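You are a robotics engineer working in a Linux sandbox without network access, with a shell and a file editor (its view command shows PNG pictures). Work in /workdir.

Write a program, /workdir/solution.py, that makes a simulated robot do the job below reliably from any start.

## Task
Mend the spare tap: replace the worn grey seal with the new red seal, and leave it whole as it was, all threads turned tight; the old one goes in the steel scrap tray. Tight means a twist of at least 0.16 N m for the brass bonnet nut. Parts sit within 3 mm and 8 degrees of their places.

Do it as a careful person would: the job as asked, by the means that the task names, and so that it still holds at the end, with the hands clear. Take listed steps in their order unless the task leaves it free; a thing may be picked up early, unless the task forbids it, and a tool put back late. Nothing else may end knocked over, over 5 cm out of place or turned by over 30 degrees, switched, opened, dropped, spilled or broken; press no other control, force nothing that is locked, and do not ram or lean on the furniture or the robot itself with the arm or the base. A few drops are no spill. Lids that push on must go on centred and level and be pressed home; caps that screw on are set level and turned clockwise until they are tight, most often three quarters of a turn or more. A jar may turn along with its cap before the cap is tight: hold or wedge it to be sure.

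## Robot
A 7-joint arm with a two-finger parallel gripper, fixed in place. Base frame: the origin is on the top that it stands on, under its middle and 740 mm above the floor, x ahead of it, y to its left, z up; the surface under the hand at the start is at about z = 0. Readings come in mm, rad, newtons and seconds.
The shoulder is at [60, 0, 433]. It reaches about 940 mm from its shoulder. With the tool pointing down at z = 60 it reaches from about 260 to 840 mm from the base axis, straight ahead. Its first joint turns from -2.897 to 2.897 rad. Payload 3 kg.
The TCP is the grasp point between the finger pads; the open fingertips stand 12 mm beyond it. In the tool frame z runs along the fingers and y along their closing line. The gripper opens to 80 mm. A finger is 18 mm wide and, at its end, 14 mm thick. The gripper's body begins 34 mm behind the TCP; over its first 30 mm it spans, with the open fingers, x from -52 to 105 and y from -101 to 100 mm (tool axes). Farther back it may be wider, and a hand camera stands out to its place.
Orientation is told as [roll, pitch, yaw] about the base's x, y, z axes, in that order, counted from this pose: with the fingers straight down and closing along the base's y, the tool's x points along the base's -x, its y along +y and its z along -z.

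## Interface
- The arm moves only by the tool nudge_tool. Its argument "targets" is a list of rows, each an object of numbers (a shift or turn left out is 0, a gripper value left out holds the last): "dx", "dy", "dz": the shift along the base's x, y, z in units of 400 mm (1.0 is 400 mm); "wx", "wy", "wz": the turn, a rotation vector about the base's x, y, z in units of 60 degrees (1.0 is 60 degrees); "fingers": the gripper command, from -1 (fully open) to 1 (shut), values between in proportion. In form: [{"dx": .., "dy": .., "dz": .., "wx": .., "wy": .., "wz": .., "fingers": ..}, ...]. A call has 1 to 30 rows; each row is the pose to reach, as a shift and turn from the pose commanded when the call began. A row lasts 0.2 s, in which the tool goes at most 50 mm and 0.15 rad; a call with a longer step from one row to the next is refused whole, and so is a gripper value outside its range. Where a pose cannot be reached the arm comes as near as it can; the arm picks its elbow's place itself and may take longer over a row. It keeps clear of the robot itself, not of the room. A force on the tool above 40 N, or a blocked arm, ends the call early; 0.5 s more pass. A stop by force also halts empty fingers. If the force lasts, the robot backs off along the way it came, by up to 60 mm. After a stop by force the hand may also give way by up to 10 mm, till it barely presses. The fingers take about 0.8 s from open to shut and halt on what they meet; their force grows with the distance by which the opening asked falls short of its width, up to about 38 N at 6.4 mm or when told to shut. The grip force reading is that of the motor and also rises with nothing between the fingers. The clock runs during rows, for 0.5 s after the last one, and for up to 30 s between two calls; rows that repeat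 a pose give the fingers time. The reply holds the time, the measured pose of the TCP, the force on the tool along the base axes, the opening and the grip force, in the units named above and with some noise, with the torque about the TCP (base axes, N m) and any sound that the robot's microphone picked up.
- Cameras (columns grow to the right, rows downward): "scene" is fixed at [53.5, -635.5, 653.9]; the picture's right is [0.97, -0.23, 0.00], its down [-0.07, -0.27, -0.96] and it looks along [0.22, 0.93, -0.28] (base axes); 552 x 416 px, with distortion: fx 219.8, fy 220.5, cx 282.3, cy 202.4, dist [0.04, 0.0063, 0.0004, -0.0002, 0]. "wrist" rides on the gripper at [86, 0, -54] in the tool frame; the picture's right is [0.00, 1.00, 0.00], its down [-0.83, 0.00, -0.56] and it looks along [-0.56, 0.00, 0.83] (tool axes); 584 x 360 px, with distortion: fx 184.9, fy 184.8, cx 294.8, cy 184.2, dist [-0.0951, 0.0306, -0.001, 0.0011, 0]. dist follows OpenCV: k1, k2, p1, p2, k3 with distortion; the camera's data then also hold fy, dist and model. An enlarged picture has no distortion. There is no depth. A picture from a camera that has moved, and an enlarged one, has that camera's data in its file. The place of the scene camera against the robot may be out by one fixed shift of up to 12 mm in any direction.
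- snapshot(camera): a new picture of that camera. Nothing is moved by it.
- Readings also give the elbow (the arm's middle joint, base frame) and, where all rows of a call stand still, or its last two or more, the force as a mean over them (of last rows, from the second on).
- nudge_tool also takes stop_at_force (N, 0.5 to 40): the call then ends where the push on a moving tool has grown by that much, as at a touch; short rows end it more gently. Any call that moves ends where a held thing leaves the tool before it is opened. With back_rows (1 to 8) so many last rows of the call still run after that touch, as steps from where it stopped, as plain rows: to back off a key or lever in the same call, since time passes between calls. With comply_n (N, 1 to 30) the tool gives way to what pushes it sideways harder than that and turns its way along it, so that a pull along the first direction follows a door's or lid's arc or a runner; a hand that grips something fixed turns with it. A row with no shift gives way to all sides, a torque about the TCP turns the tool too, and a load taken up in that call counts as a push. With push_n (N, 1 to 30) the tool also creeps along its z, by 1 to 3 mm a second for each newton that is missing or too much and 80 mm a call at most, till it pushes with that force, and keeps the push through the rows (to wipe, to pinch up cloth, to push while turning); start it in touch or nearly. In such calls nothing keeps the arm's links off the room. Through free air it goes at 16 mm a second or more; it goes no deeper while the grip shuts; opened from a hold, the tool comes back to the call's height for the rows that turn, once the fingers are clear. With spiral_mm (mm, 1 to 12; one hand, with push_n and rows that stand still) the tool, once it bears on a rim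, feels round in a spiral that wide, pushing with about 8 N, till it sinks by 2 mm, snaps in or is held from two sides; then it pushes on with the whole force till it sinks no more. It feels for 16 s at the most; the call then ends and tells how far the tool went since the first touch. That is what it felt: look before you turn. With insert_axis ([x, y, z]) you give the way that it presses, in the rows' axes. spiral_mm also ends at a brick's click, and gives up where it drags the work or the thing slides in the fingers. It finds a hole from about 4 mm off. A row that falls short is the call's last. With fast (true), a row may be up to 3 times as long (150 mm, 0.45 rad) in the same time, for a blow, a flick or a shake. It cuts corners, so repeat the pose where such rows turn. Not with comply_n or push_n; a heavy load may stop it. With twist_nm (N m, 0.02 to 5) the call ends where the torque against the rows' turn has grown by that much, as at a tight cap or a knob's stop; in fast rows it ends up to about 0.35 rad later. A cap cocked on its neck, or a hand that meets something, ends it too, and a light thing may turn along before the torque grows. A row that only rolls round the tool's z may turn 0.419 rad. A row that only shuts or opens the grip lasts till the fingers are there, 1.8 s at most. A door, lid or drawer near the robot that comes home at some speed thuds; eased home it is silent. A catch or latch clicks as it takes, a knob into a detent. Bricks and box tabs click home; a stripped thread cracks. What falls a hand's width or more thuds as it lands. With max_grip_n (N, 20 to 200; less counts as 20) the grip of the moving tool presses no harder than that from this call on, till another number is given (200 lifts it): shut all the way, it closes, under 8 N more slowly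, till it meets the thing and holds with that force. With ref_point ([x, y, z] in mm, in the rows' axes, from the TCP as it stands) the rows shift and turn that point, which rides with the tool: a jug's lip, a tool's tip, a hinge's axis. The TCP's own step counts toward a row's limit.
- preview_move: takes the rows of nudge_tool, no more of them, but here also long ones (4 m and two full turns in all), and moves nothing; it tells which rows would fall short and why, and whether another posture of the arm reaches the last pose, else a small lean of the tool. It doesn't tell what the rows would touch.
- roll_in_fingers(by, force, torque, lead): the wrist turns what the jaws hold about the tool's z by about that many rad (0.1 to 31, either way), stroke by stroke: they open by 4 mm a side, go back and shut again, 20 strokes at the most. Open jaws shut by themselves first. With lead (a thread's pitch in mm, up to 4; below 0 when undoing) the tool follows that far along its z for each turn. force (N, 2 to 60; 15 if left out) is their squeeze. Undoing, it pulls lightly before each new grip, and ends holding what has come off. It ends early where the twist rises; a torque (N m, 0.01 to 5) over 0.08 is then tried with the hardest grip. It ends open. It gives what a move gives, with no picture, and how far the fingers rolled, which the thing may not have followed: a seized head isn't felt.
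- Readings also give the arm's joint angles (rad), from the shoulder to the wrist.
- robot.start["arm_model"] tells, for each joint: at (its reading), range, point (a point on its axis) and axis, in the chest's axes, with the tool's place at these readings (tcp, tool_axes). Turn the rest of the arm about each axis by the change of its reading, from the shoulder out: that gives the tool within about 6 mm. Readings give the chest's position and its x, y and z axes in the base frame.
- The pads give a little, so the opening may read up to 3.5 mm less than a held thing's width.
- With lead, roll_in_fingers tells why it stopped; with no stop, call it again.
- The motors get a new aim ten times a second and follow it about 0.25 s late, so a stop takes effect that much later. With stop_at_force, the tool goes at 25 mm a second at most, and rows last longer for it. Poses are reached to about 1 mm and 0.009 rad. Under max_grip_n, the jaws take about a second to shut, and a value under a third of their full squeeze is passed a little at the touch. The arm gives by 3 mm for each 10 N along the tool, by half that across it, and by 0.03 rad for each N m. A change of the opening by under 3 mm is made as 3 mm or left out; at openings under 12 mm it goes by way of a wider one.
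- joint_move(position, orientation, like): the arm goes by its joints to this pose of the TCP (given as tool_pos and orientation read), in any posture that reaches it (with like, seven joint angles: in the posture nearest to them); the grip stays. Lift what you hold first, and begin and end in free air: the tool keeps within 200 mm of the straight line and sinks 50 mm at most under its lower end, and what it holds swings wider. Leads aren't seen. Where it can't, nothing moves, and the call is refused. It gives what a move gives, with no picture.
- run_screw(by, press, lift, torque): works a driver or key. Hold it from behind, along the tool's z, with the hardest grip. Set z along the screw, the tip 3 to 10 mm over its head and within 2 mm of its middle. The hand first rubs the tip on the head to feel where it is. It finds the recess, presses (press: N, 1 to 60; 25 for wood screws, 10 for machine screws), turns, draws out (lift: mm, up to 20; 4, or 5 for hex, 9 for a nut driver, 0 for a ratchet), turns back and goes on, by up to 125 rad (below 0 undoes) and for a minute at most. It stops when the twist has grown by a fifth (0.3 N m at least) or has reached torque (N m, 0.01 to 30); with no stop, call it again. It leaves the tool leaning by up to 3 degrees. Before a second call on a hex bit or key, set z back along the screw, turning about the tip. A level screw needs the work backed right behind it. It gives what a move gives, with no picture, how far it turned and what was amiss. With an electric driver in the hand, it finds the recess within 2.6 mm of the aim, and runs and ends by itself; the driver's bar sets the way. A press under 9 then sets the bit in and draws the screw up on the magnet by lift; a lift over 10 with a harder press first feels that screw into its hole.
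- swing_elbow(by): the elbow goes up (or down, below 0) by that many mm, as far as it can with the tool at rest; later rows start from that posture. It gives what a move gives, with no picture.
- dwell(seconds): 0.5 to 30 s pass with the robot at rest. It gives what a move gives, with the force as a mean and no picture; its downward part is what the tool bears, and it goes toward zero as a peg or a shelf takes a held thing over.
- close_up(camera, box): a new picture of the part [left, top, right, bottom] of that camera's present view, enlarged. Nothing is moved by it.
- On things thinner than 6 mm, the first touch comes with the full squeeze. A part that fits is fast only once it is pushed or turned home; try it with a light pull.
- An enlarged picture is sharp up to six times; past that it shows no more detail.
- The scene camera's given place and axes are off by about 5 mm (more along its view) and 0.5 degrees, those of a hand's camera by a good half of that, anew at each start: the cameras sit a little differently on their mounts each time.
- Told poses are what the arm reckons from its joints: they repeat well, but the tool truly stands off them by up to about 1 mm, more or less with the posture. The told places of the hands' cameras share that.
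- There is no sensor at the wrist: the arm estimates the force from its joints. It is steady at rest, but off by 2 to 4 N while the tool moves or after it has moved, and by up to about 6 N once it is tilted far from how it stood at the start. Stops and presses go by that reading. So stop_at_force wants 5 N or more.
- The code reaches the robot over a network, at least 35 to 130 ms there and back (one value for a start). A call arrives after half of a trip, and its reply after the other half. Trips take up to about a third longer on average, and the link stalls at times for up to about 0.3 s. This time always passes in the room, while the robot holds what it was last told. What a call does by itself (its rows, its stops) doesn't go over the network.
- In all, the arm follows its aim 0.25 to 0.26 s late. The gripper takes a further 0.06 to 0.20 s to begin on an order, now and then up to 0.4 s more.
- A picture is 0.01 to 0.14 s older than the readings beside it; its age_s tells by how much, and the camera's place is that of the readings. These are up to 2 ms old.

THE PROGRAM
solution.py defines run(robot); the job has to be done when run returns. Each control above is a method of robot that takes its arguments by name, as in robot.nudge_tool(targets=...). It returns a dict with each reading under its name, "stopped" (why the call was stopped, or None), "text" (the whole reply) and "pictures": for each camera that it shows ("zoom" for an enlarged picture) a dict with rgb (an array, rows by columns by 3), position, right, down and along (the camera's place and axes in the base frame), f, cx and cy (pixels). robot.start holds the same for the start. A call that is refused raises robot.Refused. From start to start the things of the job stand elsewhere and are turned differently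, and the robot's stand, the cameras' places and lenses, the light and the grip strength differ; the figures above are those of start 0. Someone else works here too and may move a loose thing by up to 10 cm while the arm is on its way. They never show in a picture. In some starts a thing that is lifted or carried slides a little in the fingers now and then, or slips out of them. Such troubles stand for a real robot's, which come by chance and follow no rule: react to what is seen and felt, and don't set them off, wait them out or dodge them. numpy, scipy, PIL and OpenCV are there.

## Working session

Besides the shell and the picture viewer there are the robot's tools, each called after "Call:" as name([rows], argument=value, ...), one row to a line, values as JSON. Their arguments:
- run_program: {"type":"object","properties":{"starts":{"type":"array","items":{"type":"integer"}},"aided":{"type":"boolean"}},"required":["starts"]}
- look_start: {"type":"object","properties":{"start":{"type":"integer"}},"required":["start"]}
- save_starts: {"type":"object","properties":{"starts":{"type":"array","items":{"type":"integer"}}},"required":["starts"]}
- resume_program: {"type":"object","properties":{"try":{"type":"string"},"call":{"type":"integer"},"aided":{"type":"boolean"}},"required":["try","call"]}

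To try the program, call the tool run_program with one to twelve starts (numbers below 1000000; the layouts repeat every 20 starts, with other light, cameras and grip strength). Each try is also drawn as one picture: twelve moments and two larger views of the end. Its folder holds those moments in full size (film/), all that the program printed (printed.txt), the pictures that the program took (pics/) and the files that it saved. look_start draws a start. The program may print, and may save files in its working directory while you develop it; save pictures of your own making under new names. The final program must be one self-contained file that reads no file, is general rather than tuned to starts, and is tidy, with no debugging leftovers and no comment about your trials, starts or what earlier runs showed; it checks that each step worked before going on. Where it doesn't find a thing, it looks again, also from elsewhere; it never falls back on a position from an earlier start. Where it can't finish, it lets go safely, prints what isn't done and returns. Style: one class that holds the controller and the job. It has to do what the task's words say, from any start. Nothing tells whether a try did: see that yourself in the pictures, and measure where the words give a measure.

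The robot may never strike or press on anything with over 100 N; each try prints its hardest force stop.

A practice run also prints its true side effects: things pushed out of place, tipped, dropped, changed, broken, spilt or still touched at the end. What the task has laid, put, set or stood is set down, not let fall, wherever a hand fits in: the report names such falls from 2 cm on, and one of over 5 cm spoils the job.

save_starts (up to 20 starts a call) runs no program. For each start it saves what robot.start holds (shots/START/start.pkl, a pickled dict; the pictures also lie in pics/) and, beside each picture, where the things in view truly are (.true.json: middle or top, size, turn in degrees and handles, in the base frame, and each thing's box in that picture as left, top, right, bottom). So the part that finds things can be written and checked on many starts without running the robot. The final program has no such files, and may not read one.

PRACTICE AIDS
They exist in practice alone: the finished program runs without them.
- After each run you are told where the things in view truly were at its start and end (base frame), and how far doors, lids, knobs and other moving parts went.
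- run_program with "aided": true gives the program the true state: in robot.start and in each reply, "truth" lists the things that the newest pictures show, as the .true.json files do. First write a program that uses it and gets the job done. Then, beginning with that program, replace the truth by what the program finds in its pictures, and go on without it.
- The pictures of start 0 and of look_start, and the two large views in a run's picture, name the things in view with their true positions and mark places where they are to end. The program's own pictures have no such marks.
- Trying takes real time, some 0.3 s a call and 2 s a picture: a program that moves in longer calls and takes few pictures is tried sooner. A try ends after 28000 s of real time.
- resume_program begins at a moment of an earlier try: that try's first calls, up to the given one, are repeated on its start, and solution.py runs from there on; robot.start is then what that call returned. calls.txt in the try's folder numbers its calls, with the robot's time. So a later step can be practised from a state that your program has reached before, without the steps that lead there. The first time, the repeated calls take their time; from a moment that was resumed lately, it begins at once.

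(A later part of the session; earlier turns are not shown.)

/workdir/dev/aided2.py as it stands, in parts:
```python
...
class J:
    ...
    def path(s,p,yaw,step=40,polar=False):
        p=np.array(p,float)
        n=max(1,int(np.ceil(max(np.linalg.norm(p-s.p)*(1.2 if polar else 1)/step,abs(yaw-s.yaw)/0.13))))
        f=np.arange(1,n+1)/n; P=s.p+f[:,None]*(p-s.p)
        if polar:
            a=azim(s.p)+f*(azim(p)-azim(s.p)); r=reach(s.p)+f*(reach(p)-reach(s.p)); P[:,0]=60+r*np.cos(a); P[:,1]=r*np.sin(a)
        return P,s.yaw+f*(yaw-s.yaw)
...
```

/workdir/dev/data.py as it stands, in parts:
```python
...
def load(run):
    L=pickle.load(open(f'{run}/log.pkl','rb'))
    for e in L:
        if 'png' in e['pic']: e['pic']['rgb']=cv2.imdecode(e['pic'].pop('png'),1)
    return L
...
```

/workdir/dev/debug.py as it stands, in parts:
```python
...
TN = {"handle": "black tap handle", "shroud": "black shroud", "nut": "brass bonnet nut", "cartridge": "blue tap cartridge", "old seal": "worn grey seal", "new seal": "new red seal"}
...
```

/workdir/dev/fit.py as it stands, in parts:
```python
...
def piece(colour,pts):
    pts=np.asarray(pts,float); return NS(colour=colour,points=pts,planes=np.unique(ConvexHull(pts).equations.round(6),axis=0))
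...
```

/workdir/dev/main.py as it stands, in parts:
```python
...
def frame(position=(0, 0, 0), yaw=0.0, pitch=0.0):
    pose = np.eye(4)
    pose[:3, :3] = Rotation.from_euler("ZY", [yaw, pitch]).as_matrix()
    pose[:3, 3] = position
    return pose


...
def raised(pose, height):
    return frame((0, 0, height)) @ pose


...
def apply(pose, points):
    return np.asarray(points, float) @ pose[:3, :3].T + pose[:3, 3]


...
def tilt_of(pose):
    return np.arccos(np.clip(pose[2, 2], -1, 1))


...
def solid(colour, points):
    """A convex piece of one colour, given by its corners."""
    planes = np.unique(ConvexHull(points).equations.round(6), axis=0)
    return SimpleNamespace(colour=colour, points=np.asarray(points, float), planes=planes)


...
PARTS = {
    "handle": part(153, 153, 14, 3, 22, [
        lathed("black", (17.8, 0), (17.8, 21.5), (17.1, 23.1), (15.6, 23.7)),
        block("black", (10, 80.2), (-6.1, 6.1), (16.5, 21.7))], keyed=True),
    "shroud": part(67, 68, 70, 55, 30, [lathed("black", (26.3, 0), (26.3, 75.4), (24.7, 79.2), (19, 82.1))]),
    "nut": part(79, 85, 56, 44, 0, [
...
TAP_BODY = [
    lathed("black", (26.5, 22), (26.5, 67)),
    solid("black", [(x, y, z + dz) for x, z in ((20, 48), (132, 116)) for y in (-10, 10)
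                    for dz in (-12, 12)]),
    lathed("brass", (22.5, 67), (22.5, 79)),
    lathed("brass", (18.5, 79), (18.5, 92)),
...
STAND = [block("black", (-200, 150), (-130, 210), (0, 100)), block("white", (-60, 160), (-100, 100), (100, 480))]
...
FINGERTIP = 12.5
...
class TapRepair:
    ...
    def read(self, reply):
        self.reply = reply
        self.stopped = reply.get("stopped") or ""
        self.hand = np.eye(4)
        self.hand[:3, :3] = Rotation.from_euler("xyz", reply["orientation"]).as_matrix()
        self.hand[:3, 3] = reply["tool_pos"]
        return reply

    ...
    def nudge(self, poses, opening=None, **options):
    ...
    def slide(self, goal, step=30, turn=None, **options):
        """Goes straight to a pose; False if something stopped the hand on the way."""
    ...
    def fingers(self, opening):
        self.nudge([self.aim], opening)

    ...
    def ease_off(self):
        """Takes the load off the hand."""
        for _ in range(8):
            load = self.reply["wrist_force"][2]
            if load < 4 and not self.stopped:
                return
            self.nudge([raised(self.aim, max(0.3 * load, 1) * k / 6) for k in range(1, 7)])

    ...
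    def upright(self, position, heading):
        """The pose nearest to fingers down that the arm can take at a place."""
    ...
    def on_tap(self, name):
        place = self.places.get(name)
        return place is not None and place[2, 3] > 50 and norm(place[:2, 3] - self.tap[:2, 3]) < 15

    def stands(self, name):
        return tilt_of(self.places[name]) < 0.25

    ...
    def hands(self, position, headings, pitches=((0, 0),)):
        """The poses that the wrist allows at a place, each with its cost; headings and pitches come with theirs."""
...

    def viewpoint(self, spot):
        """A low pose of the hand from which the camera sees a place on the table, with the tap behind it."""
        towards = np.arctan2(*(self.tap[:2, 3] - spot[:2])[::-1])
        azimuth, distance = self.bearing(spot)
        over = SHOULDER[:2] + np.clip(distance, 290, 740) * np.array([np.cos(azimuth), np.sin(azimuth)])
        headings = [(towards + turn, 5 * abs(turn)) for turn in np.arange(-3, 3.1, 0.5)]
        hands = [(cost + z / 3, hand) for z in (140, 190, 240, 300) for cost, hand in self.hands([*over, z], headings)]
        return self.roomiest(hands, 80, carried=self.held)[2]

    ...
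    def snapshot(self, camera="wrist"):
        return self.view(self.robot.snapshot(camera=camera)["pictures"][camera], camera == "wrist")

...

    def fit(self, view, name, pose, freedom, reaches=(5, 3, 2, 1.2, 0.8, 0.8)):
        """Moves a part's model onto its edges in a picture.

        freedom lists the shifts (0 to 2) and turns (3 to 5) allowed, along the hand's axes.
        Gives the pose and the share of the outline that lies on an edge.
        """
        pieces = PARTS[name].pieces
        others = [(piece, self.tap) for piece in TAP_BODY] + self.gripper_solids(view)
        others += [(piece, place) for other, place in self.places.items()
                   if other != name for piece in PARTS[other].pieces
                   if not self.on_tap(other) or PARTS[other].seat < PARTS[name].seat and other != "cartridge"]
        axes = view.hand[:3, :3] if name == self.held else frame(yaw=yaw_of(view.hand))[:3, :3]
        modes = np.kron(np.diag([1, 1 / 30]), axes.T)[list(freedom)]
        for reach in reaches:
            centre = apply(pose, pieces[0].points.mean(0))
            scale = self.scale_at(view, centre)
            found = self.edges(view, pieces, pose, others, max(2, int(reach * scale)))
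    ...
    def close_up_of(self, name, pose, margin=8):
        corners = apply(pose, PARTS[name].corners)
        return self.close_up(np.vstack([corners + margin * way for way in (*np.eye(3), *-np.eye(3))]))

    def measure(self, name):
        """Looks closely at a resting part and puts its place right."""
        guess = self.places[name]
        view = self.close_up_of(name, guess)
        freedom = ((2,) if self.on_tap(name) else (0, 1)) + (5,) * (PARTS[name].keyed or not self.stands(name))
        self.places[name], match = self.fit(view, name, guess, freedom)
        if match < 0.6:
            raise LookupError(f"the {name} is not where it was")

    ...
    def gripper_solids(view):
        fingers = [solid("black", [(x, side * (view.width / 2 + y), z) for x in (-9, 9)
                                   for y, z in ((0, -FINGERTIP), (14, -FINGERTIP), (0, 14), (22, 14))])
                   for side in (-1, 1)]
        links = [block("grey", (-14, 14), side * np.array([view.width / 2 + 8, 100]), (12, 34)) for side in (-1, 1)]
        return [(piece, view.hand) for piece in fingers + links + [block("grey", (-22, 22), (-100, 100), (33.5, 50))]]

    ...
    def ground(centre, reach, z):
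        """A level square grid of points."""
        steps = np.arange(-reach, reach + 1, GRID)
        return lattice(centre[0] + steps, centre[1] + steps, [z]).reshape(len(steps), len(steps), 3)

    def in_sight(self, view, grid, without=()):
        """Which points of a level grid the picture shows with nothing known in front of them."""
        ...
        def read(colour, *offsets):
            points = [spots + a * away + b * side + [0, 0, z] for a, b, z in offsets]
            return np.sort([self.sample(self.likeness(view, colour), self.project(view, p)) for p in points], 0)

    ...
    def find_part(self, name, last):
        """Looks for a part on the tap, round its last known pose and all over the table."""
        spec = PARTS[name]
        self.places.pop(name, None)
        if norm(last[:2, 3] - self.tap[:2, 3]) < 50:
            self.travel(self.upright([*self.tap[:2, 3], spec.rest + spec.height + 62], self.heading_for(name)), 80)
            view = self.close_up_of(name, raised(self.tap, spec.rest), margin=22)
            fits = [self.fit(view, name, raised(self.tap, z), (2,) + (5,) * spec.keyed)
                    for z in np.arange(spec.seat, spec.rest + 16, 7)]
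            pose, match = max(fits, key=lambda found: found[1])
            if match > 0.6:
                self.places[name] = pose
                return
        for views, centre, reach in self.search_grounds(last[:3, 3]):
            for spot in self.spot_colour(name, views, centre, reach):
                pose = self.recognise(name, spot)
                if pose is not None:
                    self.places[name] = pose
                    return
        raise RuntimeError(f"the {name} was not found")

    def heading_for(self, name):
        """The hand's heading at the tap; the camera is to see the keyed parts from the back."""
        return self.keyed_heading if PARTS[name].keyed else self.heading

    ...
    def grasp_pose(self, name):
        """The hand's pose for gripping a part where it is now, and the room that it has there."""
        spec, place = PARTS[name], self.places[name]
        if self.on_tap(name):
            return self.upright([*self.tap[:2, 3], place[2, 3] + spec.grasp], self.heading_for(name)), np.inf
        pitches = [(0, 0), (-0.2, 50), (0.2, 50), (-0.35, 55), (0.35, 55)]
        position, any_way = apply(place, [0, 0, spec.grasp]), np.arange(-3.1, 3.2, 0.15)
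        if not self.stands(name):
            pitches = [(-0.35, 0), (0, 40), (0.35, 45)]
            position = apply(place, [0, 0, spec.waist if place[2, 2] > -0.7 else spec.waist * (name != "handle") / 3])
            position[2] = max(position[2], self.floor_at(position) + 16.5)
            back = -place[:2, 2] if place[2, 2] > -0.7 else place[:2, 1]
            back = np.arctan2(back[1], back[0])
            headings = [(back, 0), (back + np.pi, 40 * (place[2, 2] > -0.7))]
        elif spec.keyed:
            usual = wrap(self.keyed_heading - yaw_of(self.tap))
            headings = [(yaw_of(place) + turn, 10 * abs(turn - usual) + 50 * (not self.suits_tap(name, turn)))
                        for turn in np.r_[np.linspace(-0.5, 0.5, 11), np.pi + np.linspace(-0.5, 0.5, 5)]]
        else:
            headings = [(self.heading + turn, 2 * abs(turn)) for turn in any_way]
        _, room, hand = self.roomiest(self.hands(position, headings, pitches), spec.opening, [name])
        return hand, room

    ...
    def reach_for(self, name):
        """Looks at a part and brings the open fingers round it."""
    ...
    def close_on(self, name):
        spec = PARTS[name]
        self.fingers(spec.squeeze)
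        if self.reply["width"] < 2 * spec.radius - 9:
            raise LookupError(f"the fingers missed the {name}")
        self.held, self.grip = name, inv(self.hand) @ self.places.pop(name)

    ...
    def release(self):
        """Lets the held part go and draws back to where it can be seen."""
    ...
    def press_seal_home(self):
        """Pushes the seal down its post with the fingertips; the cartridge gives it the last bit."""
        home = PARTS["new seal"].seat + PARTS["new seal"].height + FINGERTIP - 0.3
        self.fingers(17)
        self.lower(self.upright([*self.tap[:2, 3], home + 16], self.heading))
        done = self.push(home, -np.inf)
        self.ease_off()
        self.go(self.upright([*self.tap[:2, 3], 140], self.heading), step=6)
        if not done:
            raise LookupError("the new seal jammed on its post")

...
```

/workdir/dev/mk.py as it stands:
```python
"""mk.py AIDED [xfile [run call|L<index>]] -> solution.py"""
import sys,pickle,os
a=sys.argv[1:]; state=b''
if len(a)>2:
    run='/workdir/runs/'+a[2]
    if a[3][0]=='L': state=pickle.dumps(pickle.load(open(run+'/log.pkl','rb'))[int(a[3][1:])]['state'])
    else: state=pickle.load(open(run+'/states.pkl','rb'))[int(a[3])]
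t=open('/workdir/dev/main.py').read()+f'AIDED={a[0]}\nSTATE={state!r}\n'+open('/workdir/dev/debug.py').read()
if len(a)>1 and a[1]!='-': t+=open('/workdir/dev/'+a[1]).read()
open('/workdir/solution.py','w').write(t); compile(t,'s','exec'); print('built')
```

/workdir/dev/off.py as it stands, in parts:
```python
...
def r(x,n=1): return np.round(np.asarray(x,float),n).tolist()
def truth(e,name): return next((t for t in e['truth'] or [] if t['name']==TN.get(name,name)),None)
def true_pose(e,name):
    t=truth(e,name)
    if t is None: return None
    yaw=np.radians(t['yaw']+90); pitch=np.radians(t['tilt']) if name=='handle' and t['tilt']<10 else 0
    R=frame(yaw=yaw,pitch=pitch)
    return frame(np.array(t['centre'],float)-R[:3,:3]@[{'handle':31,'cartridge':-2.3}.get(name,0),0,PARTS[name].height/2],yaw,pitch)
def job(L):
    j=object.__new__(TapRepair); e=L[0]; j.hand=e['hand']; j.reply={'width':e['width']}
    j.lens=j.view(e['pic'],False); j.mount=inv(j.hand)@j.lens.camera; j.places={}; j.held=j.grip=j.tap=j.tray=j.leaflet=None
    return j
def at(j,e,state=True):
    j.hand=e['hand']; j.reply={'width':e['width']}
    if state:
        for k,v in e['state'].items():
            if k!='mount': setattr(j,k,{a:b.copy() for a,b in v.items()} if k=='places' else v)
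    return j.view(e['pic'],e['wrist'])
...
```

View /workdir/pics/g.png

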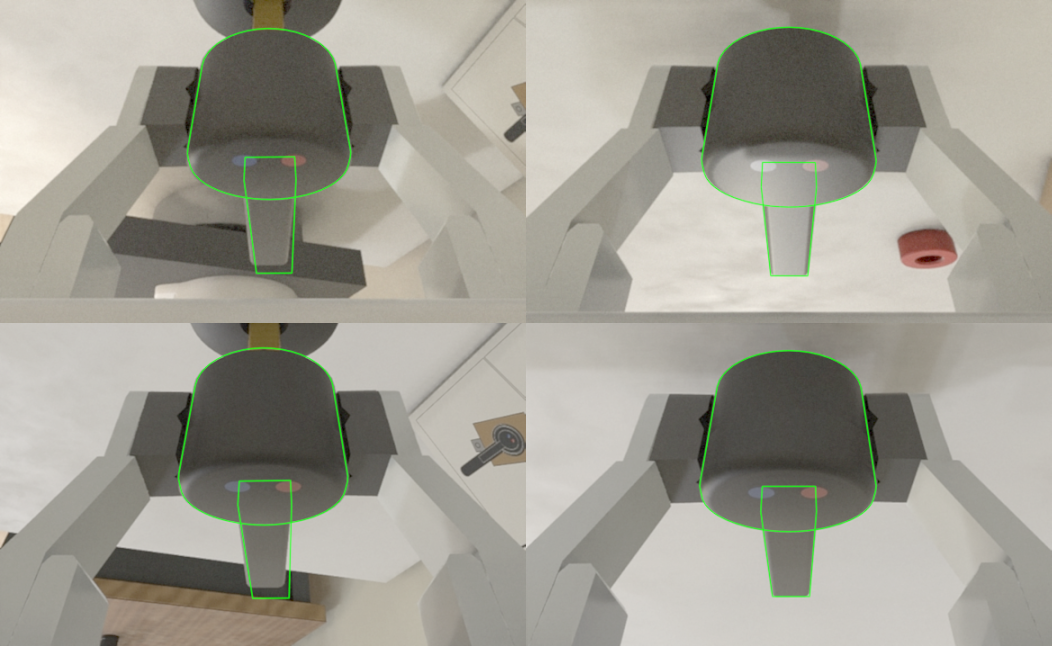

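```bash
cd /workdir && cat > /tmp/ed.py <<'E'
import sys
p='/workdir/dev/main.py'; t=open(p).read()
def rep(a,b,n=1):
    global t
    assert t.count(a)==n,(t.count(a),a)
    t=t.replace(a,b)
exec(open(sys.argv[1]).read())
compile(t,'m','exec'); open(p,'w').write(t); print('ok')
E
cp /tmp/ed.py dev/ed.py
cat > /tmp/e.py <<'E'
rep('''        pieces = PARTS[name].pieces
        others = [(piece, self.tap) for piece in TAP_BODY] + self.gripper_solids(view)
''','''        pieces = self.shape(name)
        others = [(piece, self.tap) for piece in TAP_BODY] + [(STAND[0], frame())] + self.gripper_solids(view)
''')
rep('''    def fit(self, view, name,''','''    def shape(self, name):
        """A part's pieces; a seal in the hand is squeezed to the width of the opening."""
        spec = PARTS[name]
        if name != self.held or not name.endswith("seal"):
            return spec.pieces
        squeeze = inv(self.grip) @ np.diag([1, min(1, self.reply["width"] / 2 / spec.radius), 1, 1]) @ self.grip
        return [solid(piece.colour, apply(squeeze, piece.points)) for piece in spec.pieces]

    def fit(self, view, name,''')
rep('''    def measure(self, name):
        """Looks closely at a resting part and puts its place right."""
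        guess = self.places[name]
        view = self.close_up_of(name, guess)
        freedom = ((2,) if self.on_tap(name) else (0, 1)) + (5,) * (PARTS[name].keyed or not self.stands(name))
        self.places[name], match = self.fit(view, name, guess, freedom)
        if match < 0.6:
''','''    def fit_on_tap(self, view, name, guess):
        """Fits a part on the tap's axis, or beside it where it clearly sits askew."""
        turn = (5,) * PARTS[name].keyed
        pose, match = self.fit(view, name, guess, (2,) + turn)
        if match < 0.85:
            askew, better = self.fit(view, name, guess, (0, 1, 2) + turn)
            offset = norm(askew[:2, 3] - self.tap[:2, 3])
            if better > match and offset < 12:
                return askew if offset > 2.5 else pose, better
        return pose, match

    def measure(self, name):
        """Looks closely at a resting part and puts its place right."""
        guess = self.places[name]
        view = self.close_up_of(name, guess)
        if self.on_tap(name):
            self.places[name], match = self.fit_on_tap(view, name, guess)
        else:
            turn = (5,) * (PARTS[name].keyed or not self.stands(name))
            self.places[name], match = self.fit(view, name, guess, (0, 1) + turn)
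        if match < 0.6:
''')
rep('''            fits = [self.fit(view, name, raised(self.tap, z), (2,) + (5,) * spec.keyed)
                    for z in np.arange(spec.seat, spec.rest + 16, 7)]
''','''            fits = [self.fit_on_tap(view, name, raised(self.tap, z)) for z in np.arange(spec.seat, spec.rest + 16, 7)]
''')
rep('''            return self.upright([*self.tap[:2, 3], place[2, 3] + spec.grasp], self.heading_for(name)), np.inf
''','''            return self.upright(place[:3, 3] + [0, 0, spec.grasp], self.heading_for(name)), np.inf
''')
rep('''    def viewpoint(self, spot):
        """A low pose of the hand from which the camera sees a place on the table, with the tap behind it."""
''','''    def viewpoint(self, spot):
        """A low pose of the hand from which the camera sees a place on the table, with the tap behind it."""
        def hidden(hand):
            view = SimpleNamespace(**{**vars(self.lens), "camera": hand @ self.mount, "hand": hand})
            return 1 - self.in_sight(view, self.ground(spot, 24, spot[2]), ["tray"]).mean()

''')
rep('''        hands = [(cost + z / 3, hand) for z in (140, 190, 240, 300) for cost, hand in self.hands([*over, z], headings)]
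''','''        hands = [(cost + z / 3 + 150 * hidden(hand), hand)
                 for z in (140, 190, 240, 300) for cost, hand in self.hands([*over, z], headings)]
''')
rep('''        home = PARTS["new seal"].seat + PARTS["new seal"].height + FINGERTIP - 0.3
        self.fingers(17)
''','''        home = PARTS["new seal"].seat + PARTS["new seal"].height + FINGERTIP - 0.3
        self.measure("new seal")
        if norm(self.places["new seal"][:2, 3] - self.tap[:2, 3]) > 2.5:
            raise LookupError("the new seal sits askew on its post")
        self.fingers(17)
''')
E
python3 dev/ed.py /tmp/e.py && cat > dev/t5.py <<'E'
from off import *
for run in ('037_start113','037_start107'):
    L=load('/workdir/runs/'+run); j=job(L)
    for e in L:
        if e['name']=='new seal' and e['tag'].endswith('look_in_hand'):
            j.mount=e['state']['mount']; v=at(j,e); T=true_pose(e,'new seal'); j.grip=frame((0,0,-13.2))
            o=[]
            for fr in ((0,1),(0,1,2,4)):
                p,m=j.fit(v,'new seal',v.hand@j.grip,fr); o+=[round(m,2),r((inv(v.hand)@p)[:3,3]),r(np.degrees(tilt_of(p)))]
            print(run,e['tag'],T is not None and r((inv(v.hand)@T)[:3,3]),*o)
        if e['name']=='new seal' and e['tag'].endswith(('reach_for/measure','find_part')) and run.endswith('107'):
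            j.mount=e['state']['mount']; v=at(j,e); T=true_pose(e,'new seal')
            if T is not None and T[2,3]>50:
                p,m=j.fit_on_tap(v,'new seal',raised(j.tap,108)); print('  ontap',r(T[:3,3]),r(p[:3,3]),m)
E
./p dev/t5.py; python3 dev/mk.py 1
```

```text
ok
037_start113 put_on/fetch/pick/look_in_hand [0.7, -0.1, -13.4] 1.0 [0.3, -0.1, -13.2] 0.3 1.0 [1.0, -0.1, -14.1] 0.6
037_start113 put_on/look_in_hand [0.2, 0.5, -13.7] 0.97 [0.3, -0.1, -13.2] 4.8 1.0 [1.2, -0.1, -14.2] 5.6
037_start107 put_on/fetch/pick/look_in_hand [-0.9, -0.0, -13.0] 1.0 [-0.3, -0.1, -13.2] 0.0 1.0 [-0.6, -0.1, -13.0] 0.7
037_start107 put_on/look_in_hand [0.4, -0.0, -12.6] 1.0 [-0.3, -0.0, -13.2] 0.3 1.0 [-0.2, -0.0, -13.3] 0.5
  ontap [395.0, -304.0, 110.6] [394.7, -304.4, 110.1] 0.9312977099236641
  ontap [395.0, -304.0, 110.6] [394.4, -303.9, 110.6] 0.915
  ontap [395.0, -304.0, 110.6] [394.7, -304.5, 110.2] 0.9384615384615385
  ontap [395.0, -304.0, 110.6] [394.3, -304.4, 110.6] 0.92
  ontap [395.0, -304.0, 110.6] [394.8, -304.5, 109.9] 0.9236641221374046
  ontap [395.0, -304.0, 110.6] [394.6, -304.5, 110.8] 0.925
037_start107 put_on/fetch/pick/look_in_hand [-6.3, -0.1, -5.9] 0.6 [0.9, -0.1, -13.2] 0.2 0.99 [-7.6, -0.0, -5.1] 3.7
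037_start107 put_on/fetch/set_down/park/look_in_hand [-6.1, 0.6, -5.0] 0.59 [0.9, -0.0, -13.2] 11.5 0.98 [-7.6, -0.0, -5.0] 7.5
037_start107 put_on/fetch/pick/look_in_hand [-0.4, 0.4, -13.3] 1.0 [-0.4, -0.1, -13.2] 0.3 1.0 [-0.6, -0.1, -13.1] 0.6
037_start107 put_on/look_in_hand [-0.2, -0.3, -13.2] 1.0 [-0.4, -0.1, -13.2] 0.2 1.0 [-0.0, -0.1, -13.5] 0.4
  ontap [394.0, -304.0, 110.6] [393.6, -304.7, 110.0] 0.9083969465648855
  ontap [394.0, -304.0, 110.6] [393.6, -304.5, 110.5] 0.9
037_start107 put_on/fetch/pick/look_in_hand [-8.0, 0.6, -5.4] 0.57 [-0.1, 0.1, -13.2] 0.3 1.0 [-8.3, -0.0, -5.1] 4.1
037_start107 put_on/fetch/set_down/park/look_in_hand [-6.5, 0.4, -5.4] 0.59 [-0.1, 0.1, -13.2] 12.5 0.97 [-8.3, 0.0, -5.0] 8.1
037_start107 put_on/fetch/pick/look_in_hand [-0.8, 0.2, -13.3] 1.0 [-0.2, -0.1, -13.2] 0.2 1.0 [-1.4, -0.1, -12.4] 1.6
037_start107 put_on/fetch/set_down/park/look_in_hand [1.2, -0.2, -12.9] 1.0 [-0.2, -0.1, -13.2] 15.2 1.0 [-1.5, -0.1, -12.3] 17.0
037_start107 put_on/fetch/pick/look_in_hand [0.9, 0.1, -13.4] 1.0 [-0.3, -0.1, -13.2] 0.3 1.0 [0.7, -0.1, -14.0] 0.1
037_start107 put_on/look_in_hand [0.5, -0.5, -13.2] 1.0 [-0.3, -0.0, -13.2] 5.2 1.0 [1.1, -0.1, -14.2] 4.5
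  ontap [393.0, -304.0, 110.6] [393.1, -303.9, 110.1] 0.9166666666666666
built
```

Call:
run_program(starts=[107,113,114], aided=true)

```text
start 107: the program ran to its end; ended at 654 s after 325 calls; force stops 0; side effects: none; picture: runs/038_start107/film.png
truly, at the start (base frame, mm): new red seal middle [332.0, -209.0, 5.0], turned 132.0 degrees; black tap handle middle [428.0, -321.0, 163.0], turned -115.0 degrees; black shroud middle [400.0, -307.0, 109.0], turned -115.0 degrees; scrap top [189.0, -291.0, 4.0], turned 127.0 degrees; leaflet middle [637.0, -71.0, 133.0], turned -48.0 degrees
truly, at the end (base frame, mm): black tap handle middle [429.0, -320.0, 165.0], turned -116.0 degrees; black shroud middle [400.0, -307.0, 109.0], turned -118.0 degrees; worn grey seal middle [188.0, -289.0, 9.0], turned -112.0 degrees; scrap top [189.0, -291.0, 4.0], turned 127.0 degrees; steel scrap tray middle [189.0, -291.0, 11.0], turned 127.0 degrees; leaflet middle [637.0, -71.0, 133.0], turned -48.0 degrees
The tap is mended.
cpu 9

start 113: the program ran to its end; ended at 674 s after 327 calls; force stops 0; side effects: none; picture: runs/038_start113/film.png
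truly, at the start (base frame, mm): new red seal middle [527.0, 228.0, 5.0], turned -73.0 degrees; black tap handle middle [521.0, 124.0, 163.0], turned 110.0 degrees; black shroud middle [550.0, 135.0, 109.0], turned 110.0 degrees; scrap top [711.0, 77.0, 4.0], turned -64.0 degrees; leaflet middle [598.0, -190.0, 133.0], turned -175.0 degrees
truly, at the end (base frame, mm): black tap handle middle [520.0, 124.0, 165.0], turned 111.0 degrees; black shroud middle [550.0, 135.0, 109.0], turned 107.0 degrees; worn grey seal middle [710.0, 78.0, 9.0], turned 113.0 degrees; scrap top [711.0, 77.0, 4.0], turned -63.0 degrees; steel scrap tray middle [711.0, 77.0, 11.0], turned -63.0 degrees; leaflet middle [598.0, -190.0, 133.0], turned -175.0 degrees
The tap is mended.
cpu 8

start 114: the program ran to its end; ended at 660 s after 326 calls; force stops 0; side effects: none; picture: runs/038_start114/film.png
truly, at the start (base frame, mm): new red seal middle [0.0, -454.0, 5.0], turned 160.0 degrees; black tap handle middle [176.0, -530.0, 163.0], turned -160.0 degrees; black shroud middle [165.0, -500.0, 109.0], turned -160.0 degrees; scrap top [155.0, -240.0, 4.0], turned -90.0 degrees
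truly, at the end (base frame, mm): black tap handle middle [176.0, -530.0, 165.0], turned -160.0 degrees; black shroud middle [165.0, -500.0, 109.0], turned -163.0 degrees; leaflet middle [438.0, -353.0, 133.0], turned -100.0 degrees; steel scrap tray middle [155.0, -240.0, 11.0], turned -90.0 degrees
The tap is mended.
cpu 8
```

```bash
cd /workdir && for s in 107 114; do sed -n '/===== put_on shroud/,$p' runs/038_start$s/trace.txt | grep -E "lower|push|release|ease|fit|put_on \[" | grep -v reach_for | sed 's/ q \[[^]]*\]//' | cut -c1-170; echo; done
```

```text
   fit shroud match 0.97 at [470.4, -457.8, 0.0] rel [0.4, -0.7, -117.7] rot [-2.7, -0.0] | err [-0.3, -0.8, 0.1] yaw -0.0 truetilt 0
   fit shroud match 0.91 at [470.8, -457.2, 13.4] rel [0.6, -0.3, -69.8] rot [-2.7, -0.0] | err [-0.3, 0.1, -0.5] yaw -0.0 truetilt 0
   fit shroud match 0.73 at [400.2, -307.8, 177.2] rel [0.7, -0.4, -69.8] rot [-2.7, -0.0] | err [0.5, -0.6, 0.3] yaw -0.1 truetilt 0
   fit shroud match 0.78 at [399.7, -307.5, 179.1] rel [0.2, -0.3, -67.9] rot [-2.7, 0.9] | err [-0.1, -0.6, 2.2] yaw -0.1 truetilt 0
#277 584 put_on/lower/slide [399.8, -307.1, 184.5] F [-0.1, -0.8, -0.1] w 53.0 27.8
#278 589 put_on/lower/slide [399.9, -307.2, 138.4] F [-1.1, -0.2, -0.1] w 53.0 27.4 stopped in row 19: the force on the tool changed by as much as was asked
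#279 590 put_on/push [399.9, -307.3, 138.3] F [-1.5, -0.1, 2.3] w 53.0 27.5
#280 592 put_on/push [400.0, -307.4, 138.3] F [-2.0, 0.5, 5.0] w 53.0 28.5
#281 593 put_on/push [400.0, -307.6, 138.2] F [-2.6, 1.2, 7.7] w 53.0 28.1
#282 594 put_on/push [400.1, -307.7, 138.2] F [-3.2, 1.6, 10.2] w 53.0 28.5
#283 596 put_on/push [400.1, -307.5, 138.1] F [-3.2, 0.7, 12.2] w 53.0 27.4
#284 597 put_on/push [400.2, -307.5, 138.1] F [-3.0, 0.8, 12.1] w 53.0 28.1
#285 599 put_on/push [399.3, -307.2, 137.1] F [-6.1, 3.6, 16.6] w 53.0 28.3 heard: snap
#286 601 put_on/ease_off [399.3, -307.1, 137.1] F [-1.0, 0.4, 1.9] w 53.0 28.2
#287 602 put_on/release/fingers [399.4, -307.4, 136.0] F [-0.7, 0.5, -0.7] w 74.1 0.1
#288 604 put_on/release/go/slide [399.2, -307.1, 212.2] F [0.4, -0.3, -2.0] w 74.1 0.1
   fit shroud match 1.00 at [400.2, -307.7, 66.6] rel [-0.3, -0.1, -144.2] rot [0.1, 0.2] | err [0.5, -0.6, -1.3] yaw 3.2 truetilt 0
   fit handle match 0.99 at [309.3, -432.8, -0.0] rel [-0.4, -0.2, -59.8] rot [9.9, 0.1] | err [0.4, -0.2, -0.2] yaw 0.3 truetilt 0
   fit handle match 1.00 at [309.3, -432.8, -0.0] rel [-0.3, 0.1, -59.6] rot [-22.8, -0.0] | err [0.2, -0.4, -0.1] yaw 0.3 truetilt 0
   fit handle match 1.00 at [308.9, -432.6, 14.4] rel [-0.5, -0.1, -13.9] rot [-22.6, -0.0] | err [-0.2, -0.2, 0.3] yaw 0.4 truetilt 0
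   fit handle match 0.90 at [399.3, -309.0, 178.3] rel [-0.9, -0.5, -13.9] rot [-22.3, -0.0] | err [-0.6, -1.1, 0.1] yaw 0.6 truetilt 0
#307 629 put_on/lower/slide [400.9, -307.1, 169.5] F [0.3, 0.2, -1.2] w 35.3 28.0
#308 631 put_on/lower/slide [400.9, -307.2, 166.9] F [0.3, 0.7, 0.8] w 35.3 27.7 stopped in row 9: the force on the tool changed by as much as was asked
#309 633 put_on/push [401.0, -307.3, 166.9] F [-0.2, 1.0, 2.9] w 35.3 28.1
#310 634 put_on/push [401.0, -307.3, 166.9] F [-0.8, 1.6, 5.5] w 35.3 27.9
#311 636 put_on/push [401.1, -307.4, 166.9] F [-1.4, 2.2, 8.1] w 35.3 28.0
#312 637 put_on/push [401.3, -307.5, 166.9] F [-2.2, 2.9, 10.6] w 35.3 27.7
#313 638 put_on/push [401.2, -307.5, 166.9] F [-2.1, 1.4, 12.3] w 35.3 27.3
#314 640 put_on/push [401.3, -307.5, 166.9] F [-2.7, 1.9, 15.0] w 35.3 28.0
#315 641 put_on/push [401.3, -307.5, 166.8] F [-3.5, 2.5, 17.5] w 35.3 27.8
#316 643 put_on/push [401.3, -307.6, 166.8] F [-4.2, 3.3, 20.1] w 35.3 28.0
#317 644 put_on/push [401.3, -307.7, 166.8] F [-5.0, 3.9, 22.8] w 35.3 28.3
#318 646 put_on/ease_off [401.3, -307.6, 166.8] F [0.2, -0.4, 4.6] w 35.3 27.8
#319 648 put_on/ease_off [401.2, -307.2, 166.9] F [1.2, -1.3, 2.7] w 35.3 28.1
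#320 649 put_on/release/fingers [400.7, -306.3, 166.1] F [1.4, -0.3, 0.4] w 57.4 0.1
#321 650 put_on/release/go/slide [400.2, -306.1, 212.4] F [-0.3, 0.8, -0.5] w 57.4 0.0
   fit handle match 0.90 at [400.2, -307.7, 152.7] rel [0.0, -0.8, -59.9] rot [0.0, 0.0] | err [-0.3, -1.6, -0.5] yaw 1.2 truetilt 0

   fit shroud match 0.99 at [116.1, -368.4, 0.0] rel [-0.0, 0.6, -117.7] rot [-2.7, -0.1] | err [-0.5, 0.3, 0.0] yaw 0.3 truetilt 0
   fit shroud match 1.00 at [115.5, -368.6, 14.2] rel [0.1, -0.2, -69.7] rot [-2.7, 0.0] | err [-0.6, -0.3, 0.3] yaw 0.3 truetilt 0
   fit shroud match 0.78 at [165.2, -501.0, 178.3] rel [0.2, -0.2, -69.7] rot [-2.7, 0.0] | err [0.0, 0.2, -0.6] yaw 0.6 truetilt 0
   fit shroud match 0.84 at [165.3, -501.2, 177.6] rel [0.4, -0.2, -70.4] rot [-2.7, -0.0] | err [0.3, 0.2, -1.4] yaw 0.6 truetilt 0
#274 585 put_on/lower/slide [164.7, -500.5, 187.5] F [0.0, -0.4, -0.6] w 53.1 37.0
#275 590 put_on/lower/slide [165.1, -500.6, 141.3] F [0.4, -0.4, 0.0] w 53.1 36.3
#276 592 put_on/lower/slide [164.9, -500.6, 138.1] F [0.2, -0.8, 1.3] w 53.1 37.3 stopped in row 10: the force on the tool changed by as much as was asked
#277 594 put_on/push [164.9, -500.6, 138.1] F [0.3, -0.5, 3.0] w 53.1 36.9
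#278 595 put_on/push [164.9, -500.8, 138.0] F [0.2, 0.1, 5.4] w 53.1 37.5
#279 597 put_on/push [165.0, -500.9, 138.0] F [0.1, 0.7, 7.9] w 53.1 36.9
#280 598 put_on/push [165.2, -500.9, 137.9] F [0.3, 0.6, 10.5] w 53.1 37.2
#281 600 put_on/push [164.8, -500.0, 137.0] F [0.0, 1.4, 10.9] w 53.1 36.9 heard: snap
#282 601 put_on/ease_off [164.8, -500.0, 137.0] F [0.3, -1.4, 3.6] w 53.1 36.7
#283 602 put_on/release/fingers [164.9, -499.9, 135.8] F [0.3, -2.1, -0.1] w 74.2 0.0
#284 604 put_on/release/go/slide [165.0, -499.8, 209.8] F [0.3, -0.5, -0.2] w 74.2 0.0
   fit shroud match 0.95 at [165.2, -500.5, 66.2] rel [-0.1, 0.4, -145.0] rot [-0.1, 0.1] | err [0.5, 0.0, -1.8] yaw 3.2 truetilt 0
   fit handle match 0.99 at [36.9, -606.2, 0.0] rel [0.1, 0.4, -60.0] rot [-0.2, -0.1] | err [0.4, -0.5, -0.2] yaw 0.1 truetilt 0
   fit handle match 1.00 at [36.9, -605.7, 14.4] rel [-0.1, -0.1, -13.9] rot [0.1, -0.1] | err [-0.0, -0.6, 0.2] yaw 0.4 truetilt 0
   fit handle match 0.94 at [163.8, -500.1, 178.3] rel [-0.7, -0.4, -13.9] rot [0.7, -0.1] | err [-0.9, -0.4, 0.2] yaw 0.5 truetilt 0
#301 627 put_on/lower/slide [165.8, -500.6, 169.7] F [-0.2, 0.1, 1.2] w 35.3 37.1
#302 629 put_on/lower/slide [165.7, -500.8, 166.7] F [0.2, -1.0, 1.7] w 35.3 36.6 stopped in row 10: the force on the tool changed by as much as was asked
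#303 631 put_on/push [165.7, -500.8, 166.7] F [0.0, -0.3, 3.9] w 35.3 37.3
#304 632 put_on/push [165.7, -500.9, 166.7] F [-0.1, 0.6, 6.4] w 35.3 36.8
#305 633 put_on/push [165.7, -501.0, 166.7] F [-0.3, 1.4, 8.8] w 35.3 37.4
#306 635 put_on/push [165.7, -501.3, 166.8] F [-0.6, 2.1, 11.2] w 35.3 36.7
#307 636 put_on/push [165.7, -501.3, 166.8] F [-0.9, 3.7, 13.7] w 35.3 37.0
#308 638 put_on/push [165.6, -501.3, 166.7] F [0.0, 2.3, 15.2] w 35.3 37.2
#309 639 put_on/push [165.6, -501.3, 166.7] F [-0.1, 3.0, 17.7] w 35.3 36.9
#310 640 put_on/push [165.7, -501.3, 166.7] F [-2.0, 2.9, 19.6] w 35.3 37.1
#311 642 put_on/push [165.8, -501.7, 166.3] F [-0.6, 3.9, 20.3] w 35.5 37.3
#312 643 put_on/push [165.7, -501.4, 166.0] F [-1.8, 2.2, 20.4] w 35.3 37.1
#313 645 put_on/push [166.0, -501.3, 165.2] F [-1.8, 1.2, 20.4] w 35.3 36.8
#314 646 put_on/push [165.8, -501.5, 164.3] F [-1.8, 0.3, 19.4] w 35.3 36.6
#315 648 put_on/push [165.8, -501.5, 164.1] F [-2.3, 1.9, 22.2] w 35.5 37.2
#316 649 put_on/ease_off [165.8, -501.1, 164.2] F [-0.2, -4.1, 5.5] w 35.5 37.3
#317 651 put_on/ease_off [165.7, -501.1, 164.1] F [0.6, -2.5, 4.0] w 35.5 36.9
#318 653 put_on/ease_off [165.6, -500.4, 164.4] F [0.6, -2.9, 3.1] w 35.5 37.3
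#319 654 put_on/release/fingers [165.5, -500.2, 164.3] F [-0.5, -1.6, 0.2] w 57.4 0.0
#320 656 put_on/release/go/slide [165.8, -499.3, 208.0] F [-1.3, -0.4, 0.0] w 57.4 0.0
#321 656 put_on/release/go/slide [165.8, -501.8, 210.5] F [-0.4, 0.3, -0.5] w 57.4 0.1
   fit handle match 0.96 at [165.2, -500.5, 152.2] rel [-0.1, 0.1, -59.9] rot [-0.5, 0.1] | err [-0.2, -0.1, -1.5] yaw -0.3 truetilt 1
```

```bash
cd /workdir && python3 - <<'E'
import json,glob
for s in (0,1,2,3):
    for f in sorted(glob.glob(f'shots/{s}/pics/*.true.json'))[:1]:
        d=json.load(open(f)); d=d if isinstance(d,list) else d.get('things',d)
        for t in d:
            if 'handle' in t['name'] or 'shroud' in t['name']: print(s,t)
E
ls runs/038_start107 runs/038_start107/film; cat > dev/t6.py <<'E'
from off import *
import glob,os
for run in sorted(glob.glob('/workdir/runs/0[123]*')):
    if not os.path.exists(run+'/log.pkl'): continue
    import pickle
    L=pickle.load(open(run+'/log.pkl','rb'))
    if not L: continue
    t=truth(L[-1],'handle') if 'truth' in L[-1] else None
    if t and t['centre'][2]>150 and len(L)>8: print(run[-14:],len(L),t['centre'],t['tilt'],t['size'])
E
./p dev/t6.py
```

```text
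0 {'name': 'black tap handle', 'centre': [579.0, 76.0, 163.0], 'size': [36.0, 98.0, 24.0], 'yaw': -70.0, 'tilt': 4, 'foot_top_z': [147.0, 178.0], 'box': [354, 259, 372, 271]}
0 {'name': 'black shroud', 'centre': [550.0, 65.0, 109.0], 'size': [53.0, 53.0, 83.0], 'yaw': -70.0, 'tilt': 0, 'foot_top_z': [67.0, 150.0], 'box': [350, 267, 365, 291]}
1 {'name': 'black tap handle', 'centre': [492.0, 244.0, 163.0], 'size': [36.0, 98.0, 24.0], 'yaw': 155.0, 'tilt': 4, 'foot_top_z': [147.0, 178.0], 'box': [171, 218, 206, 250]}
1 {'name': 'black shroud', 'centre': [506.0, 272.0, 109.0], 'size': [53.0, 53.0, 83.0], 'yaw': 155.0, 'tilt': 0, 'foot_top_z': [67.0, 150.0], 'box': [171, 238, 201, 273]}
2 {'name': 'black tap handle', 'centre': [322.0, -285.0, 163.0], 'size': [36.0, 98.0, 24.0], 'yaw': -115.0, 'tilt': 4, 'foot_top_z': [147.0, 178.0], 'box': [186, 198, 211, 231]}
2 {'name': 'black shroud', 'centre': [293.0, -272.0, 109.0], 'size': [53.0, 53.0, 83.0], 'yaw': -115.0, 'tilt': 0, 'foot_top_z': [67.0, 150.0], 'box': [187, 218, 213, 243]}
3 {'name': 'black tap handle', 'centre': [176.0, -480.0, 163.0], 'size': [36.0, 98.0, 24.0], 'yaw': -160.0, 'tilt': 4, 'foot_top_z': [147.0, 178.0], 'box': [248, 257, 286, 282]}
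3 {'name': 'black shroud', 'centre': [165.0, -450.0, 109.0], 'size': [53.0, 53.0, 83.0], 'yaw': -160.0, 'tilt': 0, 'foot_top_z': [67.0, 150.0], 'box': [246, 253, 269, 276]}
runs/038_start107:
calls.txt
film
film.png
log.pkl
pics
printed.txt
solution.py
states.pkl
trace.txt

runs/038_start107/film:
00_0s.png
01_26s.png
02_46s.png
03_70s.png
04_94s.png
05_165s.png
06_229s.png
07_288s.png
08_359s.png
09_445s.png
10_538s.png
11_654s.png
s/018_start101 17 [492.0, 244.0, 163.0] 4 [36.0, 98.0, 24.0]
s/019_start103 73 [176.0, -479.0, 165.0] 0 [36.0, 98.0, 24.0]
s/019_start105 62 [429.0, -319.0, 164.0] 1 [36.0, 98.0, 24.0]
s/022_start107 54 [429.0, -320.0, 177.0] 2 [36.0, 98.0, 24.0]
s/022_start109 54 [500.0, -250.0, 179.0] 1 [36.0, 98.0, 24.0]
s/022_start110 54 [126.0, -430.0, 178.0] 1 [36.0, 98.0, 24.0]
s/023_start107 11 [428.0, -320.0, 182.0] 36 [36.0, 98.0, 24.0]
s/024_start107 11 [430.0, -320.0, 183.0] 1 [36.0, 98.0, 24.0]
s/038_start107 59 [429.0, -320.0, 165.0] 0 [36.0, 98.0, 24.0]
s/038_start113 58 [520.0, 124.0, 165.0] 0 [36.0, 98.0, 24.0]
s/038_start114 58 [176.0, -530.0, 165.0] 1 [36.0, 98.0, 24.0]
```

View /workdir/runs/038_start107/film.png

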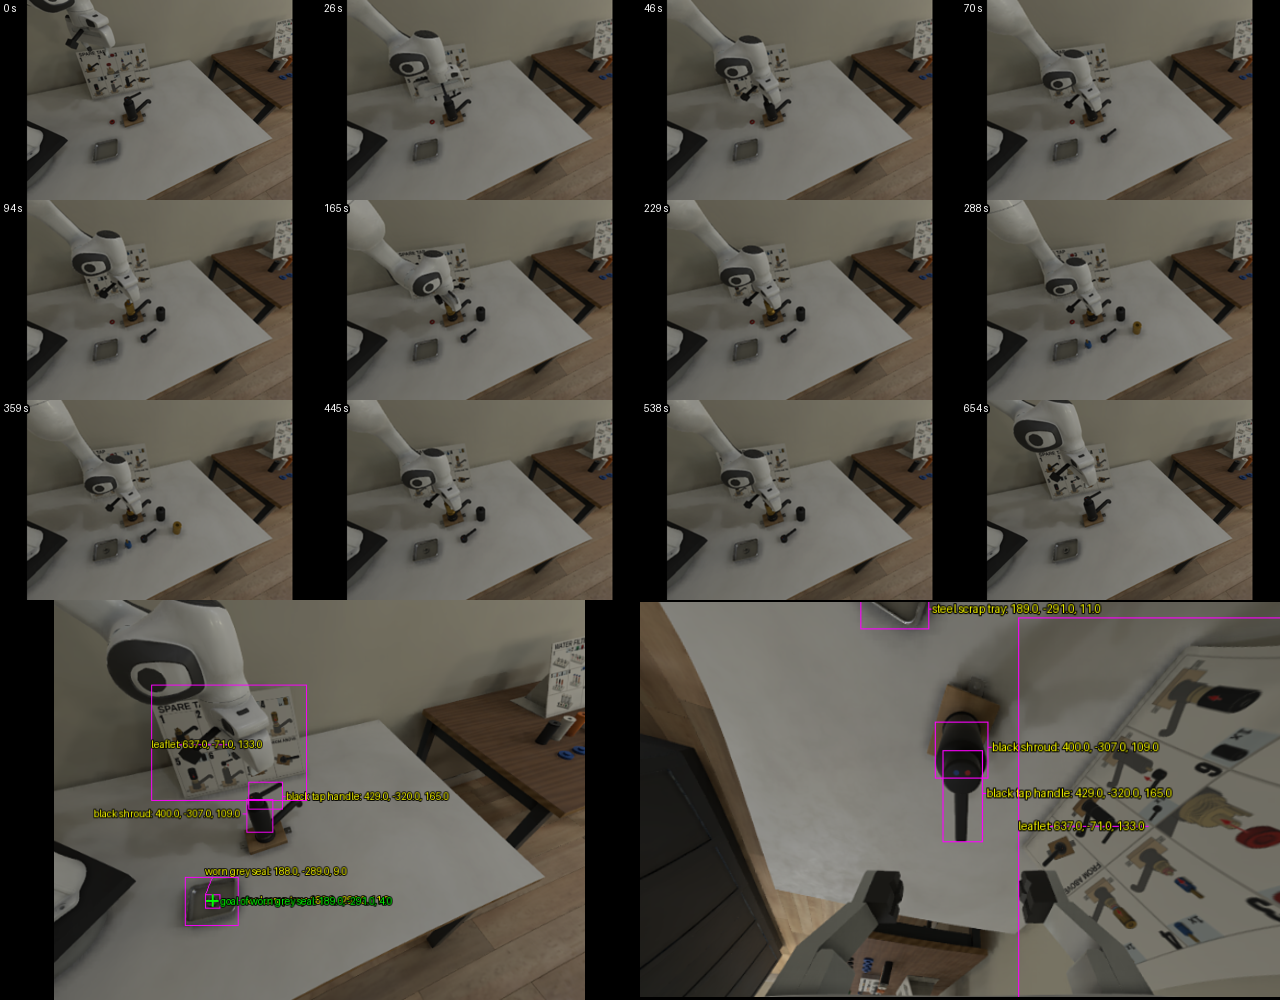

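```bash
cd /workdir && cat > dev/x4.py <<'E'

class X(Aided):
    def pull(s, what, n=9, d=0.8):
        o = []
        for k in range(n):
            s.nudge([raised(s.aim, d * j / 3) for j in (1, 2, 3)] + [raised(s.aim, d)] * 2)
            o.append((round(s.hand[2, 3], 1), s.reply['wrist_force'][2], *(['SOUND'] if 'heard' in s.reply['text'] else [])))
        print('EVENT', what, *o)
    def run(s):
        name = 'handle'
        s.reach_for(name); s.close_on(name); z = s.aim.copy()
        s.pull('pull')
        s.slide(raised(z, -1), step=1); s.pull('push', 8, -1.4); s.ease_off()
        s.pull('pull')
        s.slide(raised(z, -1), step=1); s.ease_off(); s.release(); s.robot.dwell(seconds=5); s.snapshot(); print('EVENT', s.truth[TN[name]])
E
python3 dev/mk.py 1 x4.py 038_start107 324; grep -n "take_off handle" -A12 runs/038_start107/trace.txt | cut -c1-140; tail -5 runs/038_start107/trace.txt | cut -c1-140
```

```text
built
16:===== take_off handle
17-#28 34 take_off/move_aside/pick/reach_for/travel/go/slide [394.4, -304.7, 212.7] F [0.4, 0.2, -2.1] w 80.0 0.0 q [-0.05, 0.02, 1.56]
18-#29 37 take_off/move_aside/pick/reach_for/travel/jump [399.9, -307.7, 212.3] F [-0.1, -0.4, -1.4] w 80.0 0.0 q [0.05, -0.02, -0.29]
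19-#30 38 take_off/move_aside/pick/reach_for/travel/go/slide [399.8, -307.7, 213.1] F [0.1, -0.1, -1.4] w 58.0 0.0 q [0.05, -0.02, -0.29]
20-#31 39 take_off/move_aside/pick/reach_for/go/slide [399.8, -307.7, 213.1] F [0.1, -0.1, -1.3] w 58.0 0.1 q [0.05, -0.02, -0.29]
21-#32 42 take_off/move_aside/pick/reach_for/slide [400.6, -307.8, 167.5] F [-0.5, 0.2, 0.2] w 58.0 0.0 q [0.0, -0.0, -0.3]
22-#33 43 take_off/move_aside/pick/close_on/fingers [400.6, -307.8, 167.6] F [-0.3, 0.1, 0.5] w 35.3 27.9 q [0.0, -0.0, -0.3]
23-#34 46 take_off/move_aside/pick/lift_off/slide [400.8, -308.1, 186.8] F [-0.4, 0.9, -2.4] w 35.3 28.2 q [0.0, -0.0, -0.3]
24-#35 47 take_off/move_aside/pick/lift_off/go/slide [400.3, -307.6, 192.4] F [0.1, 0.0, -3.0] w 35.3 28.2 q [0.0, -0.0, -0.3]
25-   fit handle match 0.68 at [398.5, -307.0, 177.8] rel [-1.8, -0.2, -14.6] rot [1.1, -0.2] | err [-0.4, -0.6, -0.5] yaw 1.5 truetilt 4
26-   fit handle match 0.89 at [400.2, -307.6, 177.2] rel [-0.0, -0.0, -15.2] rot [1.1, 1.0] | err [1.4, -0.5, -1.1] yaw 1.5 truetilt 4
27-#37 48 take_off/move_aside/set_down/park/travel/jump [360.6, -378.4, 193.0] F [0.2, 0.3, -1.3] w 35.3 27.9 q [-0.04, 0.03, -0.48]
28-#38 49 take_off/move_aside/set_down/park/travel/jump [306.6, -442.9, 193.0] F [0.2, 0.1, -2.3] w 35.3 27.5 q [-0.04, 0.02, -0.64]
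#321 650 put_on/release/go/slide [400.2, -306.1, 212.4] F [-0.3, 0.8, -0.5] w 57.4 0.0 q [0.01, -0.0, -0.68]
#322 652 put_on/travel/jump [400.5, -307.0, 212.6] F [0.5, -0.3, 0.3] w 57.4 0.0 q [-0.04, 0.02, -0.32]
   fit handle match 0.90 at [400.2, -307.7, 152.7] rel [0.0, -0.8, -59.9] rot [0.0, 0.0] | err [-0.3, -1.6, -0.5] yaw 1.2 truetilt 0
#324 654 rise/go/slide [400.3, -307.6, 293.0] F [1.0, 0.4, -0.9] w 57.4 0.0 q [-0.04, 0.0, -0.3]
The tap is mended.
```

Call:
resume_program(try="038_start107", call=324, aided=true)

```text
start 107: the program ran to its end; ended at 720 s after 41 calls; force stops 0; side effects: none; picture: runs/039_start107/film.png
truly, at the start (base frame, mm): new red seal middle [332.0, -209.0, 5.0], turned 132.0 degrees; black tap handle middle [428.0, -321.0, 163.0], turned -115.0 degrees; black shroud middle [400.0, -307.0, 109.0], turned -115.0 degrees; scrap top [189.0, -291.0, 4.0], turned 127.0 degrees; leaflet middle [637.0, -71.0, 133.0], turned -48.0 degrees
truly, at the end (base frame, mm): black tap handle middle [428.0, -320.0, 164.0], turned -115.0 degrees; black shroud middle [400.0, -307.0, 109.0], turned -118.0 degrees; worn grey seal middle [188.0, -289.0, 9.0], turned -112.0 degrees; scrap top [189.0, -291.0, 4.0], turned 127.0 degrees; steel scrap tray middle [189.0, -291.0, 11.0], turned 127.0 degrees; leaflet middle [637.0, -71.0, 133.0], turned -48.0 degrees
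EVENT pull (np.float64(167.2), 0.1) (np.float64(167.3), -3.5) (np.float64(167.3), -7.3) (np.float64(167.9), -8.5) (np.float64(168.9), -8.6) (np.float64(169.5), -10.9) (np.float64(170.4), -10.5) (np.float64(171.0), -10.7) (np.float64(171.9), -11.1)
EVENT push (np.float64(166.7), 1.6) (np.float64(166.7), 5.6) (np.float64(166.7), 8.1) (np.float64(166.7), 13.1) (np.float64(166.7), 15.0) (np.float64(166.7), 19.8) (np.float64(166.7), 23.2) (np.float64(166.7), 24.6)
EVENT pull (np.float64(166.7), -0.7) (np.float64(166.7), -0.9) (np.float64(167.0), -3.7) (np.float64(167.0), -7.1) (np.float64(167.1), -10.2) (np.float64(167.1), -10.2) (np.float64(167.9), -11.2) (np.float64(168.7), -11.0) (np.float64(169.7), -11.6)
EVENT {'name': 'black tap handle', 'centre': [428.0, -320.0, 164.0], 'size': [36.0, 98.0, 24.0], 'yaw': -115.0, 'tilt': 5, 'foot_top_z': [148.0, 181.0]}
cpu 0
```

```bash
cd /workdir && python3 dev/mk.py 1
```

```text
built
```

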